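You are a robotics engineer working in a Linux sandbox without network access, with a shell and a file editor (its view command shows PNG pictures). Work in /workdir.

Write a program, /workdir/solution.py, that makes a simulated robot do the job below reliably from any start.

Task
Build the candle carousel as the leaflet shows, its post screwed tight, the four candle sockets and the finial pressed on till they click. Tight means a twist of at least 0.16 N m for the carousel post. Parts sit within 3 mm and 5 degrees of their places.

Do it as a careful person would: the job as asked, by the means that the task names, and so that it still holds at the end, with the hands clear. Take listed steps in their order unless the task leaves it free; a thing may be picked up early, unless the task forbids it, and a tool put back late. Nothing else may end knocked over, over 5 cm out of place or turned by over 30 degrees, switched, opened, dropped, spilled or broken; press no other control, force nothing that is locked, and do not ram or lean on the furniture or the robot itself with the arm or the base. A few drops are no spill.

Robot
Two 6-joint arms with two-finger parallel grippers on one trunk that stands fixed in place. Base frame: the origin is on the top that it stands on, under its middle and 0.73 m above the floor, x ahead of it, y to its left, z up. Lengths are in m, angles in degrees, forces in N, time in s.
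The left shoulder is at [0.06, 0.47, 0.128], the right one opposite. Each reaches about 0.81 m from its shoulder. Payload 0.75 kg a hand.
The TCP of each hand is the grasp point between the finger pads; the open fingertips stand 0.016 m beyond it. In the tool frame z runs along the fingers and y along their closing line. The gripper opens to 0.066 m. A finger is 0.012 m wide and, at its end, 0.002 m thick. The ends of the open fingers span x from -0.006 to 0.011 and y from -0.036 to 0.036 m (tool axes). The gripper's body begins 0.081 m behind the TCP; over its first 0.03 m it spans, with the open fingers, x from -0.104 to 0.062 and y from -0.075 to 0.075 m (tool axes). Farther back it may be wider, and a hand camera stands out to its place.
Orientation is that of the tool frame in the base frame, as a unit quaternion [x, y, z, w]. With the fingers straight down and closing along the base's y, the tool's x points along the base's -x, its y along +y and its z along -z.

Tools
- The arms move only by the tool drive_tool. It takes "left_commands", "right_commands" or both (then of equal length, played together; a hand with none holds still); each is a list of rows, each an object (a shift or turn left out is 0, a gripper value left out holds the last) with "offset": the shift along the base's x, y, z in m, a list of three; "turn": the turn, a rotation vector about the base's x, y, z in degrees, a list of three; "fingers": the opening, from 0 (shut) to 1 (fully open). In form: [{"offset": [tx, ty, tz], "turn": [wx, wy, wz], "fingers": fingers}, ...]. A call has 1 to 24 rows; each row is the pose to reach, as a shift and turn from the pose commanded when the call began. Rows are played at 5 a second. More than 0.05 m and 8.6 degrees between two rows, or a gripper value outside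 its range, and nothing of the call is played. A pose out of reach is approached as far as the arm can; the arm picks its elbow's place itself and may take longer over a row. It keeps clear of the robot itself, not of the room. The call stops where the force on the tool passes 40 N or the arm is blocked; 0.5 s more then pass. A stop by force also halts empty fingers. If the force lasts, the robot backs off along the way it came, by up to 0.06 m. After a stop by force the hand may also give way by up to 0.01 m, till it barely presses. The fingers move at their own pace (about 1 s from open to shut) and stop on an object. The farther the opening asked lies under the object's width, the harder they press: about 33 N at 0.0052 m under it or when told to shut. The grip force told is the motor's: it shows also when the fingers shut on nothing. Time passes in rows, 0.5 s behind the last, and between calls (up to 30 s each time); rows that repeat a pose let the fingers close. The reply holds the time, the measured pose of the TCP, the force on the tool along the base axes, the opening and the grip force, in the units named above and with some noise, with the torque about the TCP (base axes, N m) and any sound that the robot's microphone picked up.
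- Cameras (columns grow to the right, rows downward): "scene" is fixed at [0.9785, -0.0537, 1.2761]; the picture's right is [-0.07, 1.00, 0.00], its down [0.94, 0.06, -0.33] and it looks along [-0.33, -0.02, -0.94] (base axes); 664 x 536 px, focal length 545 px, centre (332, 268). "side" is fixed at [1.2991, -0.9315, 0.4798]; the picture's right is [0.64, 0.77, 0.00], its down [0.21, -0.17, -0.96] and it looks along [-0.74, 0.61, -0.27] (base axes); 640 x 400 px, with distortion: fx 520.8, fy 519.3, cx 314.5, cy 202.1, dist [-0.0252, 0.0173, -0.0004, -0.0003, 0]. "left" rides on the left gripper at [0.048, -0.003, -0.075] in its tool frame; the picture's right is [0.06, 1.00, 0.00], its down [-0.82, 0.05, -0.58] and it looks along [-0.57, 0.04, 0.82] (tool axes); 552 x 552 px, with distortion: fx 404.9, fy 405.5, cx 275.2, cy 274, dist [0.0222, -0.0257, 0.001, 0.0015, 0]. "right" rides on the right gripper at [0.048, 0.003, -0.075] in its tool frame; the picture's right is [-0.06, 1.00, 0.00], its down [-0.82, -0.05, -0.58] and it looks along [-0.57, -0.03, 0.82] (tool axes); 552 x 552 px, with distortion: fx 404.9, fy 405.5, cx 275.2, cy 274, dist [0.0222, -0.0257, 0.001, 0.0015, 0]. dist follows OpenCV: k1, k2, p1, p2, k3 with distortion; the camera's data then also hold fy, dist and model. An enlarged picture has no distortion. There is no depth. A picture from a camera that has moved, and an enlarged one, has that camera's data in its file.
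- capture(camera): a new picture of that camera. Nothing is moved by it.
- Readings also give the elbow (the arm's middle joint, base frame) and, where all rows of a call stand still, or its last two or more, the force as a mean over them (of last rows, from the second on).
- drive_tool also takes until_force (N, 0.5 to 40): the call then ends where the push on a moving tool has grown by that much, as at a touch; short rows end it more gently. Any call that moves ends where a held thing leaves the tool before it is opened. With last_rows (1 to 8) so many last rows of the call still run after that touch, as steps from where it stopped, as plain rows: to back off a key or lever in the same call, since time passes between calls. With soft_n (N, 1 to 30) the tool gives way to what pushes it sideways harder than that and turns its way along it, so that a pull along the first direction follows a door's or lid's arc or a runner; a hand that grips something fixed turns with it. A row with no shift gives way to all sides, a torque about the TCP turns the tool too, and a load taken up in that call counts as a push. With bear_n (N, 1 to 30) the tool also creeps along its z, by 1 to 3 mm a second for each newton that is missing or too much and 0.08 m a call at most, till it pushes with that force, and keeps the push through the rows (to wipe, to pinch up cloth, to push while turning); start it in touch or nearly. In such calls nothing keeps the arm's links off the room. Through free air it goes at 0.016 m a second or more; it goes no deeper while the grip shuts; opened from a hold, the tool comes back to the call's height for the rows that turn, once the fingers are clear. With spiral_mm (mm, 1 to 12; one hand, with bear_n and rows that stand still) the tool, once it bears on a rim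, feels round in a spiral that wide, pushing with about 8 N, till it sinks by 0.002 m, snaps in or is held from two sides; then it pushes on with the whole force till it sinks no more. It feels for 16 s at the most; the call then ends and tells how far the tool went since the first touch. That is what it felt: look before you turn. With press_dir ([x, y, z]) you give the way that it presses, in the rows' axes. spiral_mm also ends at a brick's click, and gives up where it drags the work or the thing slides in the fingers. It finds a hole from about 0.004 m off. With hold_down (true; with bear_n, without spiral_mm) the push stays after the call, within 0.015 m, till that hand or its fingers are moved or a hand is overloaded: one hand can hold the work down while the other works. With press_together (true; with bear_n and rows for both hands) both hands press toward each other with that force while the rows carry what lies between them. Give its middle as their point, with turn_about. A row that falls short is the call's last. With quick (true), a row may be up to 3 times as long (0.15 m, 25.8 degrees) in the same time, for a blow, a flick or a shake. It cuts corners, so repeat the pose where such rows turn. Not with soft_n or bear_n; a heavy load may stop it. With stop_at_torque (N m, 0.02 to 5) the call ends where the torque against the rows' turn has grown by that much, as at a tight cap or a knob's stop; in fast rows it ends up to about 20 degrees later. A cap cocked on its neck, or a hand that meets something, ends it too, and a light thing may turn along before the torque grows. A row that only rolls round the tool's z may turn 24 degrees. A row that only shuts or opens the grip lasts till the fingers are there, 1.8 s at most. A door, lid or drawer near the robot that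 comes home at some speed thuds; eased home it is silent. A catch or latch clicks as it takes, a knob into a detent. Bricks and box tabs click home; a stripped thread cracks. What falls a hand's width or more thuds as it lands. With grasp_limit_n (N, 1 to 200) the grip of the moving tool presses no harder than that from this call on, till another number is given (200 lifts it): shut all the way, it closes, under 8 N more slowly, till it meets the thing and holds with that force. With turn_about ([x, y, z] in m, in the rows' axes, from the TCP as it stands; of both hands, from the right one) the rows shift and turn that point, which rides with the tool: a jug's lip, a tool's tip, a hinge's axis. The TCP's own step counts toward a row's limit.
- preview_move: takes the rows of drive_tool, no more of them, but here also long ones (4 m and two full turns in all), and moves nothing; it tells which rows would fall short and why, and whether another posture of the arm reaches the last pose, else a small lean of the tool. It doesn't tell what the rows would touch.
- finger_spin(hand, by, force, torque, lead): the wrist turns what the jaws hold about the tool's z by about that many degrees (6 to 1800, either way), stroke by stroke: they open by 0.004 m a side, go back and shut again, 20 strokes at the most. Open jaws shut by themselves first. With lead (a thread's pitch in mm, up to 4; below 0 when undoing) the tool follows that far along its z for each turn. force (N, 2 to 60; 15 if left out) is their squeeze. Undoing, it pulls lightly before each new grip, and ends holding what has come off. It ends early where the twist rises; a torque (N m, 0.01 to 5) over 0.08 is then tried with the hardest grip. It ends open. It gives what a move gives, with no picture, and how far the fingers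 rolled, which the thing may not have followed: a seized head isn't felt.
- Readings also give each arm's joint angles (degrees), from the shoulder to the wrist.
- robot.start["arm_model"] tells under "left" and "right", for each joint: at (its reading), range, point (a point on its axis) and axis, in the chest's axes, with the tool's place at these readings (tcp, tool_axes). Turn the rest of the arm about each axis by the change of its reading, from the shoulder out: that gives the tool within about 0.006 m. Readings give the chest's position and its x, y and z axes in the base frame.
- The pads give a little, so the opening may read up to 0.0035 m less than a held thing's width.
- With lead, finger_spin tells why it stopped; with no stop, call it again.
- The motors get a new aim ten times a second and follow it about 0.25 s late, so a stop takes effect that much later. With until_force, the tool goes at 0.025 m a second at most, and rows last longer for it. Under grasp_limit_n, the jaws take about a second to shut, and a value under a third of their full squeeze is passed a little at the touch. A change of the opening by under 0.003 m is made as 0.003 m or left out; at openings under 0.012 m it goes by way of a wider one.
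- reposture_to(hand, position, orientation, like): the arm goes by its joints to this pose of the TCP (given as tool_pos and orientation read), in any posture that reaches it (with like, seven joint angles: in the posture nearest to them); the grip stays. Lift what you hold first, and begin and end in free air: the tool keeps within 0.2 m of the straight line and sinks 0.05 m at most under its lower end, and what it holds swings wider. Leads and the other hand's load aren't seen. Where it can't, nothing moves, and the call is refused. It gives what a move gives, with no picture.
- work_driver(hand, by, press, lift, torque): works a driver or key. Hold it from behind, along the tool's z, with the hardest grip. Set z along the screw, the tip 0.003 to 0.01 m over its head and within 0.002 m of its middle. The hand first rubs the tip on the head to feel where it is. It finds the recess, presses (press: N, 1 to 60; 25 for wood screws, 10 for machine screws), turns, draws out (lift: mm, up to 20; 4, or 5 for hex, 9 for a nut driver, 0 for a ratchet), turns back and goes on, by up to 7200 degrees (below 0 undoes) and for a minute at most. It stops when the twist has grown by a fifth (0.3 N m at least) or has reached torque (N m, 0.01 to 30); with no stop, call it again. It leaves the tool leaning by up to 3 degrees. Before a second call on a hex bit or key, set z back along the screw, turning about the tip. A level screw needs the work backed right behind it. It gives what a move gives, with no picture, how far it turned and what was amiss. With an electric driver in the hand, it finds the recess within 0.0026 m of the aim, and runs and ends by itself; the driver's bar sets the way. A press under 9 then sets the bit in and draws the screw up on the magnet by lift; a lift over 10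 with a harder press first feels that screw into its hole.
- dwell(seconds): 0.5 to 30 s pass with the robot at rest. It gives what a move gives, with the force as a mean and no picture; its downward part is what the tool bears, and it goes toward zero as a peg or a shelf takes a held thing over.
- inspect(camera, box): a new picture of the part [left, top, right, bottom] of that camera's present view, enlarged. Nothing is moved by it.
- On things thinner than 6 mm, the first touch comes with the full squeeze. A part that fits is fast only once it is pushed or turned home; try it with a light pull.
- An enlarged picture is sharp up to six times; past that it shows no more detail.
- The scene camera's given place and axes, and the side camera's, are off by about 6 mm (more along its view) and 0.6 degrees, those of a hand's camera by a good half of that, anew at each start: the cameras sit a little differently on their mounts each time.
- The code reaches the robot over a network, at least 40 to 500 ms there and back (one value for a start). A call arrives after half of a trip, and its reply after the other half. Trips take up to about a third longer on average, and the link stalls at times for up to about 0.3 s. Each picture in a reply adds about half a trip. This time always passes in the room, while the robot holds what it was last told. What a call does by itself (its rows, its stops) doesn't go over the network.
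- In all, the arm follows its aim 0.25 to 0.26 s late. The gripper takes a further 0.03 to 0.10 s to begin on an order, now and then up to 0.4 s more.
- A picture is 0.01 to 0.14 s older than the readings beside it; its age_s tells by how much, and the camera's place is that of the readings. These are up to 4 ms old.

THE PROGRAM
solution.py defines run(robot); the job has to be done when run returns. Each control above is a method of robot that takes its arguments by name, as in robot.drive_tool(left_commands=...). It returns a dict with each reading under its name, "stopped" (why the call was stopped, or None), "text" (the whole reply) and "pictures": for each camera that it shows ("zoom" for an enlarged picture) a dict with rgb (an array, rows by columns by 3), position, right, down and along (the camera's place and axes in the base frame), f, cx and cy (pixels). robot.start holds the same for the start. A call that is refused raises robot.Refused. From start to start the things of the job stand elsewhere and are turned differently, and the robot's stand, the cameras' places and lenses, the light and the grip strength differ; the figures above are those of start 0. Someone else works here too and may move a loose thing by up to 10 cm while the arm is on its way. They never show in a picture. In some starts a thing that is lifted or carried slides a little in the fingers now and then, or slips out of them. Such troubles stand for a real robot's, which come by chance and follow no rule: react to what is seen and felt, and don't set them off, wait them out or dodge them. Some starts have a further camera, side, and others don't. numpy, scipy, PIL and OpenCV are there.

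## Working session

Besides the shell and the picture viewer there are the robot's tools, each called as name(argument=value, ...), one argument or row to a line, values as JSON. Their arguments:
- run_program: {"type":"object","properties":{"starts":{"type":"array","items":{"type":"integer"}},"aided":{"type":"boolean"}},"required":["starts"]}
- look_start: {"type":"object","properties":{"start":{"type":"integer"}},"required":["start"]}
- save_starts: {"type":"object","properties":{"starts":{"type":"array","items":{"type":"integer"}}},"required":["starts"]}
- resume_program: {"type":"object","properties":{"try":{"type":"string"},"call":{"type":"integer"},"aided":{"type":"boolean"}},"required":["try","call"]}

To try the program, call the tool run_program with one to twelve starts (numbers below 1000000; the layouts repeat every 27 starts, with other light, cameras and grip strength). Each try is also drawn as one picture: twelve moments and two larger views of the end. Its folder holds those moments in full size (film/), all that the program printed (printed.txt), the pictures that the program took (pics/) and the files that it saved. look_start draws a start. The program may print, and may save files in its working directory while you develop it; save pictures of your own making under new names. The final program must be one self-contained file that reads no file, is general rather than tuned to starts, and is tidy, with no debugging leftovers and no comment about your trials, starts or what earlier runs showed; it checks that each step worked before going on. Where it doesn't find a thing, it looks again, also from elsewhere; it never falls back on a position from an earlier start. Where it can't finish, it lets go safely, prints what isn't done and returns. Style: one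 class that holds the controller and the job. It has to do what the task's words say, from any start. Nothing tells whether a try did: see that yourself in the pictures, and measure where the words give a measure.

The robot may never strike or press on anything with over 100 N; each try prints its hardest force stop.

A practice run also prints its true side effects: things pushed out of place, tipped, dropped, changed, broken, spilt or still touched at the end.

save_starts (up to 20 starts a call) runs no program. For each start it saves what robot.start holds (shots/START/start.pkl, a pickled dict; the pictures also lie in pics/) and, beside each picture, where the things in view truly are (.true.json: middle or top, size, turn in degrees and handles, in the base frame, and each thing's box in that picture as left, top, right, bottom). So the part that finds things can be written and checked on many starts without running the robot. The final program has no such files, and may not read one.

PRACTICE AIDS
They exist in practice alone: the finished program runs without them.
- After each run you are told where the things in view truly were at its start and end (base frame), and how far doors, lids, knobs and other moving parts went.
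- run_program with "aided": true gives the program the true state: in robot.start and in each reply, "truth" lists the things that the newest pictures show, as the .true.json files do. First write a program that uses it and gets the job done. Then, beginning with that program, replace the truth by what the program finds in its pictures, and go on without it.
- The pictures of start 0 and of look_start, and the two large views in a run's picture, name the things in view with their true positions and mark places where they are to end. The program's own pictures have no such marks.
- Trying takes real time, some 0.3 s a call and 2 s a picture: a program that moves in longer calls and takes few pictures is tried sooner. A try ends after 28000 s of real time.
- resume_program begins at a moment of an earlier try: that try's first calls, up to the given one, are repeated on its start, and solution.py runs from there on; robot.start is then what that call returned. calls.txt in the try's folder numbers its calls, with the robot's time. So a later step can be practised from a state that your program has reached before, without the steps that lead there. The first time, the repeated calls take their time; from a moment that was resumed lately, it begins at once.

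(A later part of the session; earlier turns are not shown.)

View /tmp/m.png

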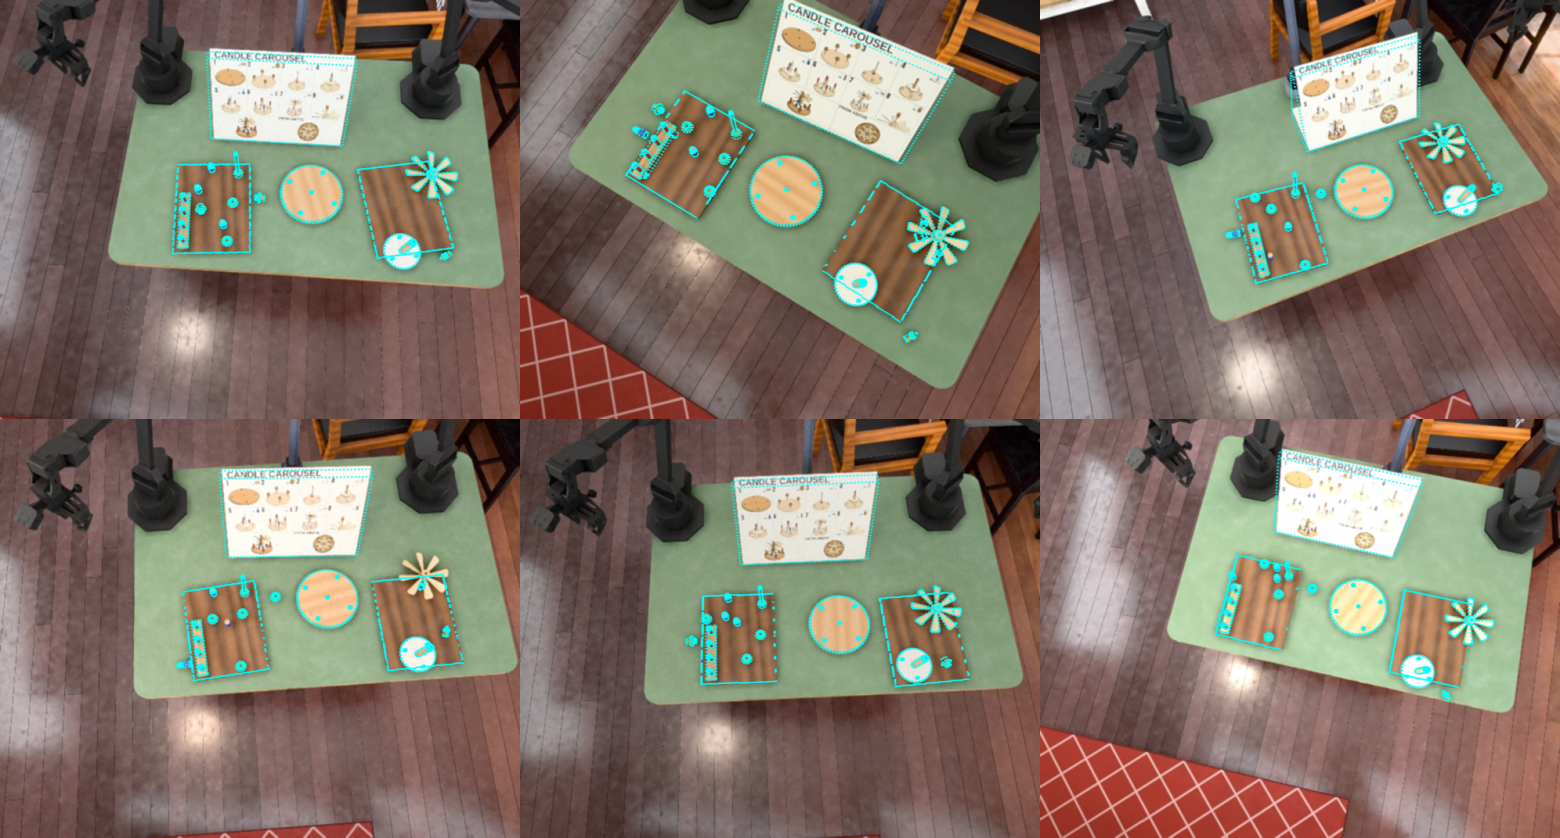

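```bash
cd /workdir; ls; ls dev; wc -l dev/p*.py dev/core0.py
```

```text
dev
pics
runs
shots
solution.py
start0
a1.py
a2.py
a3.py
a4.py
a5.py
a6.py
a7.py
a8.py
core0.py
dbg.py
e1.py
e2.py
e3.py
e4.py
e5.py
e6.py
lib.py
mont.py
p1.py
p2.py
p3.py
p4.py
runs
shots
showlog.py
t_spot.py
vis.py
xlib.py
  296 dev/p1.py
   72 dev/p2.py
  157 dev/p3.py
  233 dev/p4.py
   48 dev/core0.py
  806 total
```

```bash
cd /workdir/dev; cat p1.py p2.py
```

```text
"""Builds the candle carousel with two soft arms.

The arms and cameras are first calibrated on the carousel's base.  Parts are found by colour,
measured by fitting their outlines to pictures, and steered onto their seats in small steps.
Lengths are in metres and angles in radians, but the shapes are drawn in millimetres.
"""
import itertools
from types import SimpleNamespace

import cv2
import numpy as np
from scipy.optimize import least_squares
from scipy.spatial import ConvexHull
from scipy.spatial.transform import Rotation

MM = 1e-3
DEG = np.pi / 180
UP = np.array([0.0, 0.0, 1.0])
norm = np.linalg.norm


class Record(SimpleNamespace):
    """Named values; two records are equal only if they are the same one."""
    __eq__, __hash__ = object.__eq__, object.__hash__


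class Setback(Exception):
    """A step did not work; the job looks again and makes another attempt."""


# ---------------------------------------------------------------------------- poses

def spin(vector):
    return cv2.Rodrigues(np.asarray(vector, float))[0]


def spin_of(matrix):
    return Rotation.from_matrix(matrix[:3, :3]).as_rotvec()


def about_y(angle):
    c, s = np.cos(angle), np.sin(angle)
    return np.array([[c, 0, s], [0, 1, 0], [-s, 0, c]])


def about_z(angle):
    c, s = np.cos(angle), np.sin(angle)
    return np.array([[c, -s, 0], [s, c, 0], [0, 0, 1]])


def frame(rotation=np.eye(3), position=(0, 0, 0)):
    pose = np.eye(4)
    pose[:3, :3], pose[:3, 3] = rotation, position
    return pose


def inverse(pose):
    return frame(pose[:3, :3].T, -pose[:3, :3].T @ pose[:3, 3])


def apply(pose, points):
    return np.asarray(points) @ pose[:3, :3].T + pose[:3, 3]


def shifted(pose, offset):
    return frame(pose[:3, :3], pose[:3, 3] + offset)


def nudged(pose, change):
    """The pose shifted by change[:3] and turned about its own origin by change[3:]."""
    return frame(spin(change[3:]) @ pose[:3, :3], pose[:3, 3] + change[:3])


def difference(pose, origin):
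    """The change that nudges origin to pose."""
    return np.r_[pose[:3, 3] - origin[:3, 3], spin_of(pose[:3, :3] @ origin[:3, :3].T)]


def unit(vector):
    return vector / norm(vector, axis=-1, keepdims=True)


def angle_between(a, b):
    return np.arctan2(norm(np.cross(a, b)), np.dot(a, b))


def swing(a, b):
    """The shortest rotation that takes direction a to direction b."""
    axis = np.cross(a, b)
    return spin(axis / max(norm(axis), 1e-12) * angle_between(a, b))


def bearing(vector):
    return np.arctan2(vector[1], vector[0])


def polar(radius, angle, height=0.0):
    return np.array([radius * np.cos(angle), radius * np.sin(angle), height])


# ---------------------------------------------------------------------------- arms

SHOULDERS = {"left": np.array([0.06, 0.47, 0.128]), "right": np.array([0.06, -0.47, 0.128])}
JOINT_SIGNS = {"left": np.array([-1, 1, 1, -1, 1, -1]), "right": np.ones(6)}
UPPER_ARM = np.array([0.06, 0.0, 0.3])
FOREARM, HAND = 0.3, 0.1997
# The limits keep the elbow bent and the wrist off its singularity.
LOWEST = np.array([-120, -70, 31, -160, 13, -167]) * DEG
HIGHEST = np.array([120, 66, 160, 160, 119, 167]) * DEG


def chain(side, joints):
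    """Frames of the upper arm, the forearm, the wrist and the tool."""
    upper = frame(about_z(joints[0]) @ about_y(joints[1]), SHOULDERS[side])
    fore = upper @ frame(about_y(joints[2]), UPPER_ARM)
    wrist = fore @ frame(about_z(joints[3]) @ about_y(joints[4]), UP * FOREARM)
    return upper, fore, wrist, wrist @ frame(about_z(joints[5]), UP * HAND)


def forward(side, joints):
    return chain(side, joints)[-1]


def jacobian(side, joints):
    upper, fore, wrist, tool = chain(side, joints)
    axes = np.array([UP, upper[:3, 1], fore[:3, 1], fore[:3, 2], wrist[:3, 1], wrist[:3, 2]])
    pivots = np.array([link[:3, 3] for link in (upper, upper, fore, wrist, wrist, wrist)])
    return np.c_[np.cross(axes, tool[:3, 3] - pivots), axes].T


def backward(side, tool, grace=0.0):
    """Joint angles for a tool pose, or None where it is out of reach."""
    x, y, z = tool[:3, 3] - HAND * tool[:3, 2] - SHOULDERS[side]
    upper, crook = np.hypot(UPPER_ARM[0], UPPER_ARM[2]), np.arctan2(UPPER_ARM[0], UPPER_ARM[2])
    cosine = (x * x + y * y + z * z - upper ** 2 - FOREARM ** 2) / (2 * upper * FOREARM)
    if abs(cosine) >= 1:
        return None
    bend = np.arccos(cosine)
    waist = np.arctan2(y, x)
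    pitch = np.arctan2(np.hypot(x, y), z) - np.arctan2(FOREARM * np.sin(bend), upper + FOREARM * cosine)
    rest = (about_z(waist) @ about_y(pitch + bend)).T @ tool[:3, :3]
    joints = np.array([waist, pitch - crook, bend + crook, np.arctan2(rest[1, 2], rest[0, 2]),
                       np.arccos(min(rest[2, 2], 1)), np.arctan2(rest[2, 1], -rest[2, 0])])
    return joints if (joints > LOWEST - grace).all() and (joints < HIGHEST + grace).all() else None


def pointing(azimuth, lean, roll=0.0):
    """Tool axes with the fingers leaning out of straight down; without roll the camera is below."""
    return about_z(azimuth) @ about_y(np.pi - lean) @ about_z(roll)


# ---------------------------------------------------------------------------- shapes

def ring(radius, height, count=24):
    angles = np.linspace(0, 2 * np.pi, count, endpoint=False)
    return polar(radius, angles, np.full(count, height)).T


def lathe(*profile, at=(0, 0, 0)):
    """A solid of revolution from (radius, height) corners, listed outward and upward."""
    corners = np.array(profile, float) * MM
    sides = np.diff(corners, axis=0)
    lengths = norm(sides, axis=1)
    turns = (np.diff(np.arctan2(sides[:, 1], sides[:, 0])) + np.pi) % (2 * np.pi) - np.pi
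    at = np.array(at, float) * MM
    middle = (corners[:, 1].min() + corners[:, 1].max()) / 2
    return Record(round=True, at=at, corners=corners, sides=sides, lengths=lengths, turns=turns,
                  normals=np.c_[sides[:, 1], -sides[:, 0]] / lengths[:, None],
                  pieces=[np.vstack([ring(*a), ring(*b)]) + at for a, b in zip(corners, corners[1:])],
                  centre=at + UP * middle, radius=norm(corners - [0, middle], axis=1).max())


def block(points):
    """The convex solid around some points."""
    hull = ConvexHull(np.array(points, float) * MM)
    edges = [(hull.points[np.delete(corners, k)], hull.equations[[face, other], :3])
             for face, corners in enumerate(hull.simplices) for k, other in enumerate(hull.neighbors[face])
             if other > face and hull.equations[face, :3] @ hull.equations[other, :3] < 0.9999]
    vertices = hull.points[hull.vertices]
    centre = (vertices.min(0) + vertices.max(0)) / 2
    return Record(round=False, vertices=vertices, pieces=[vertices], faces=hull.points[hull.simplices],
                  planes=np.unique(hull.equations.round(7), axis=0),
                  ends=np.array([edge[0] for edge in edges]), normals=np.array([edge[1] for edge in edges]),
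                  centre=centre, radius=norm(vertices - centre, axis=1).max())


def box(xs, ys, zs):
    return list(itertools.product(xs, ys, zs))


def drum(radius, *heights):
    return [point for height in heights for point in ring(radius * 1.02, height, 12)]


def surface(solid, step):
    """Points about a step apart all over a solid."""
    points = []
    if solid.round:
        for corner, side, length in zip(solid.corners, solid.sides, solid.lengths):
            for radius, z in np.linspace(corner, corner + side, int(length / step) + 1, endpoint=False):
                points.append(ring(radius, z, int(2 * np.pi * radius / step) + 4) + solid.at)
        points.append([solid.at + UP * solid.corners[-1, 1]])
    else:
        for face in solid.faces:
            count = int(norm(face - np.roll(face, 1, 0), axis=1).max() / step) + 1
            shares = np.array([(i, j, count - i - j) for i in range(count + 1) for j in range(count + 1 - i)])
            points.append(shares @ face / count)
    points = np.vstack(points)
    return points[np.unique(np.round(points / (0.6 * step)), axis=0, return_index=True)[1]]


def lathe_edges(solid, eye, step):
    eye = eye - solid.at
    distance = np.hypot(eye[0], eye[1]) + 1e-9
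    level = (solid.normals * solid.corners[:-1]).sum(1) - solid.normals[:, 1] * eye[2]
    rows = []
    for j, (corner, side, normal) in enumerate(zip(solid.corners, solid.sides, solid.normals)):
        if abs(level[j]) < abs(normal[0]) * distance:
            count = max(1, round(solid.lengths[j] / step))
            places = corner + side * (np.arange(count)[:, None] + 0.5) / count
            for angle in np.arccos(level[j] / normal[0] / distance) * np.array([-1, 1]):
                rows.append(np.c_[places, np.tile([angle, -normal[1], 0, normal[0], *normal, 1], (count, 1))])
        if j and corner[0] > 0:
            angles = np.linspace(0, 2 * np.pi, max(12, int(2 * np.pi * corner[0] / step)), endpoint=False)
            before, after = (solid.normals[k, 0] * distance * np.cos(angles) > level[k] for k in (j - 1, j))
            rim = (before != after) & (solid.turns[j - 1] > 0)
            seen = rim | (before & after & (abs(solid.turns[j - 1]) > 28 * DEG))
            row = np.tile([*corner, 0, 0, 1, 0, *unit(solid.normals[j - 1] + normal), 0], (len(angles), 1))
            row[:, 2], row[:, 8] = angles, rim
            rows.append(row[seen])
    radius, z, angle, outward, around, upward, normal_r, normal_z, rim = np.vstack(rows).T
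    c, s = np.cos(angle + bearing(eye)), np.sin(angle + bearing(eye))
    return (np.c_[radius * c, radius * s, z] + solid.at,
            np.c_[outward * c - around * s, outward * s + around * c, upward],
            np.c_[normal_r * c, normal_r * s, normal_z], rim > 0)


def block_edges(solid, eye, step):
    facing = np.einsum("efk,ek->ef", solid.normals, eye - solid.ends[:, 0]) > 0
    sharp = (solid.normals[:, 0] * solid.normals[:, 1]).sum(1) < np.cos(28 * DEG)
    rim = facing[:, 0] != facing[:, 1]
    sides = solid.ends[:, 1] - solid.ends[:, 0]
    counts = np.maximum(1, np.round(norm(sides, axis=1) / step)).astype(int) * (rim | (facing[:, 0] & sharp))
    edge = np.repeat(np.arange(len(counts)), counts)
    share = np.concatenate([(np.arange(count) + 0.5) / max(count, 1) for count in counts])
    return (solid.ends[edge, 0] + sides[edge] * share[:, None], unit(sides[edge]),
            unit(solid.normals[edge].sum(1)), rim[edge])


def edges(solid, eye, step):
    """Points on a solid's edges as an eye sees them, with tangents, normals and silhouette flags."""
    return (lathe_edges if solid.round else block_edges)(solid, eye, step)


def hides(solid, points, eye):
    """Which of the points a solid hides from an eye."""
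    if not solid.round:
        start = points @ solid.planes[:, :3].T + solid.planes[:, 3]
        end = solid.planes[:, :3] @ eye + solid.planes[:, 3]
        cut = start / (start - end + 1e-15)
        enter, leave = np.where(start > 0, cut, 0).max(1), np.where(end > 0, cut, 1).min(1)
        return (enter < leave) & ~((start > 0) & (end > 0)).any(1)
    origin, way = points - solid.at, unit(eye - points)
    normal_r, normal_z = solid.normals.T
    level = (solid.normals * solid.corners[:-1]).sum(1) - normal_z * origin[:, 2:]
    slope = -normal_z * way[:, 2:]
    a = normal_r ** 2 * (way[:, :2] ** 2).sum(1, keepdims=True) - slope ** 2
    b = normal_r ** 2 * (origin[:, :2] * way[:, :2]).sum(1, keepdims=True) - level * slope
    c = normal_r ** 2 * (origin[:, :2] ** 2).sum(1, keepdims=True) - level ** 2
    root = np.sqrt(np.maximum(b * b - a * c, 0))
    a[np.abs(a) < 1e-12] = 1e-12
    hidden = np.zeros(len(points), bool)
    for t in ((-b - root) / a, (-b + root) / a):
        r = np.hypot(origin[:, :1] + t * way[:, :1], origin[:, 1:2] + t * way[:, 1:2]) - solid.corners[:-1, 0]
        z = origin[:, 2:] + t * way[:, 2:] - solid.corners[:-1, 1]
        share = (r * solid.sides[:, 0] + z * solid.sides[:, 1]) / solid.lengths ** 2
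        on_side = (share >= 0) & (share <= 1) & (np.abs(r * normal_r + z * normal_z) < 1e-6)
        hidden |= (on_side & (t > 1e-4) & (t < norm(eye - points, axis=1)[:, None])).any(1)
    return hidden


def visible(points, eye, bodies):
    """Which of the points none of the bodies hides from an eye."""
    seen = np.ones(len(points), bool)
    for body in bodies:
        back = inverse(body.pose)
        local, origin = apply(back, points), apply(back, eye)
        ways = unit(local - origin)
        for solid in body.shape.solids:
            offset = solid.centre - origin
            near = np.flatnonzero(seen & (offset @ offset - (ways @ offset) ** 2 < solid.radius ** 2))
            if len(near):
                seen[near] = ~hides(solid, local[near], origin)
    return seen


def make_shape(name, solids, blocks=(), **facts):
    """Solids are what a camera sees; the cloud and the convex blocks serve to avoid collisions."""
    return Record(name=name, solids=solids, cloud=np.vstack([surface(solid, 4 * MM) for solid in solids]),
                  blocks=[block(points) for points in blocks], area=np.pi * solids[0].corners[:, 0].max() ** 2, **facts)


def pegs(radius, height, circle, angles, level):
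    return [lathe((radius + 0.3, 0), (radius, 0), (radius, height - 1), (radius - 1, height), (0, height),
                  at=polar(circle, angle * DEG, level)) for angle in angles]


def blade(angle):
    outline = [(10, 3.1), (72.5, 13.0), (76.5, 12.3), (79.2, 9.8), (80, 6.5)]
    points = [(x, side * y, z) for x, y in outline for side in (-1, 1) for z in (-1, 1)]
    return block(apply(frame(about_z(angle * DEG) @ spin([28 * DEG, 0, 0]), UP * 8.0), points))


# grip: height and width of the place to hold; tilt: how the part lies when it is not standing.
BASE = make_shape("base", [lathe((0, 0), (95, 0), (98, 3.7), (98, 11.2), (95, 16), (0, 16)),
                           *pegs(4, 7, 78, (45, 135, 225, 315), 16), *pegs(2.9, 10, 0, [0], 16)],
                  colour="wood", period=90 * DEG, tilt=None)
SOCKET = make_shape("socket", [lathe((0, 8), (5, 8), (5, 0), (8, 0), (7, 4), (8, 8.5), (15, 11), (15, 12.05),
                                     (10, 11.3), (10, 26), (8.2, 26), (8.2, 14), (0, 14))],
                    [drum(8, 0) + drum(15, 11.5) + drum(10, 26)],
                    colour="brass", period=0, tilt=106 * DEG, grip=(22 * MM, 20 * MM))
POST = make_shape("post", [lathe((0, 0), (12.9, 0), (12.9, 10.3), (11, 14), (3.95, 14), (3.95, 141.6), (3.45, 142.1),
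                                 (2.35, 142.1), (2.35, 151), (1.4, 152), (0, 152))],
                  [drum(13, 0, 14), drum(4, 0, 152)],
                  colour="brass", period=0, tilt=93.5 * DEG, grip=(65 * MM, 8 * MM))
TURNTABLE = make_shape("turntable", [lathe((0, 0), (53, 0), (54, 1), (54, 4), (53, 5), (0, 5)),
                                     lathe((9.3, 5), (9, 5), (9, 99.6), (6.5, 99.6), (6.5, 110), (5.8, 111),
                                           (4.45, 111), (4.45, 90), (0, 90)),
                                     *pegs(3, 9, 42, (30, 150, 270), 5)],
                       [drum(54, 0, 5) + drum(45, 14), drum(9, 0, 111)],
                       colour="white", period=120 * DEG, tilt=None, grip=(78 * MM, 18 * MM))
FIGURE = make_shape("figure", [lathe((0, 0), (9, 0), (9, 11.7), (8.05, 24.1), (5.15, 28.1), (0, 28.1)),
                               lathe((0, 28.1), (7.55, 28.1), (7.55, 29.3), (0, 29.3)),
                               lathe(*[(6.5 * np.sin(a), 35.6 - 6.5 * np.cos(a)) for a in np.linspace(0, np.pi, 11)])],
                    [drum(9, 0, 20) + drum(6, 42)],
                    colour="blue", period=0, tilt=94 * DEG, grip=(14 * MM, 18 * MM))
CANDLE = make_shape("candle", [lathe((0, 0), (7, 0), (7, 47), (2, 52), (0, 52)),
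                               lathe((0.65, 52), (0.65, 59), (0, 59))],
                    [drum(7, 0, 47) + drum(1, 59)],
                    colour="red", period=0, tilt=90 * DEG, grip=(34 * MM, 14 * MM))
WHEEL = make_shape("wheel", [lathe((0, 12), (7, 12), (7, 0), (13, 0), (13, 2.5), (10.5, 6), (10.5, 10), (13, 13.5),
                                   (13, 26), (4.5, 26), (4.5, 13), (0, 13)), *map(blade, range(0, 360, 45))],
                   [drum(80, 1, 15), drum(13, 0, 26)],
                   colour="wood", period=45 * DEG, tilt=None, grip=(22 * MM, 26 * MM))
FINIAL = make_shape("finial", [lathe((0, 0), (7.45, 0), (7.45, 12.5), (5.1, 14.4), (8.45, 18), (8.45, 22), (4, 26.9),
                                     (1, 31.9), (0, 32))],
                    [drum(7.5, 0) + drum(8.5, 20) + drum(1, 32)],
                    colour="brass", period=0, tilt=87 * DEG, grip=(17 * MM, 16.9 * MM))

WIDEST = 66 * MM
PAD = np.array([3.0, 0.0, 9.5]) * MM
PALM = [block(points) for points in (
    box((-22, 20), (-78, 78), (-97, -75)),
    box((20, 62), (-17, 17), (-95, -72)),
    [(x, y, z) for x, z in ((-40, -97), (-105, -97), (-117, -115), (-100, -135), (-40, -135)) for y in (-27, 27)],
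    box((-42, 22), (-32, 32), (-200, -97)))]
FINGERS = [[block([(x, side * y, z) for z, xs, ys in sections for x in xs for y in ys]) for sections in (
    ((15, (-2, 8), (0, 3)), (0, (-7, 12), (0.5, 10)), (-52, (-29, 29), (3, 27))),
    ((-52, (-23, 23), (2, 33)), (-75, (-23, 23), (2, 33))))] for side in (-1, 1)]
LINKS = [block(box((-32, 90), (-40, 40), (0, 330))), block(box((-32, 32), (-36, 36), (-30, 325)))]


def hand_pieces(tool, opening):
    """The blocks of a hand with their poses."""
    left, right = (tool @ frame(position=(0, side * opening / 2, 0)) for side in (-1, 1))
    return [(PALM, tool), (FINGERS[0], left), (FINGERS[1], right)]
```

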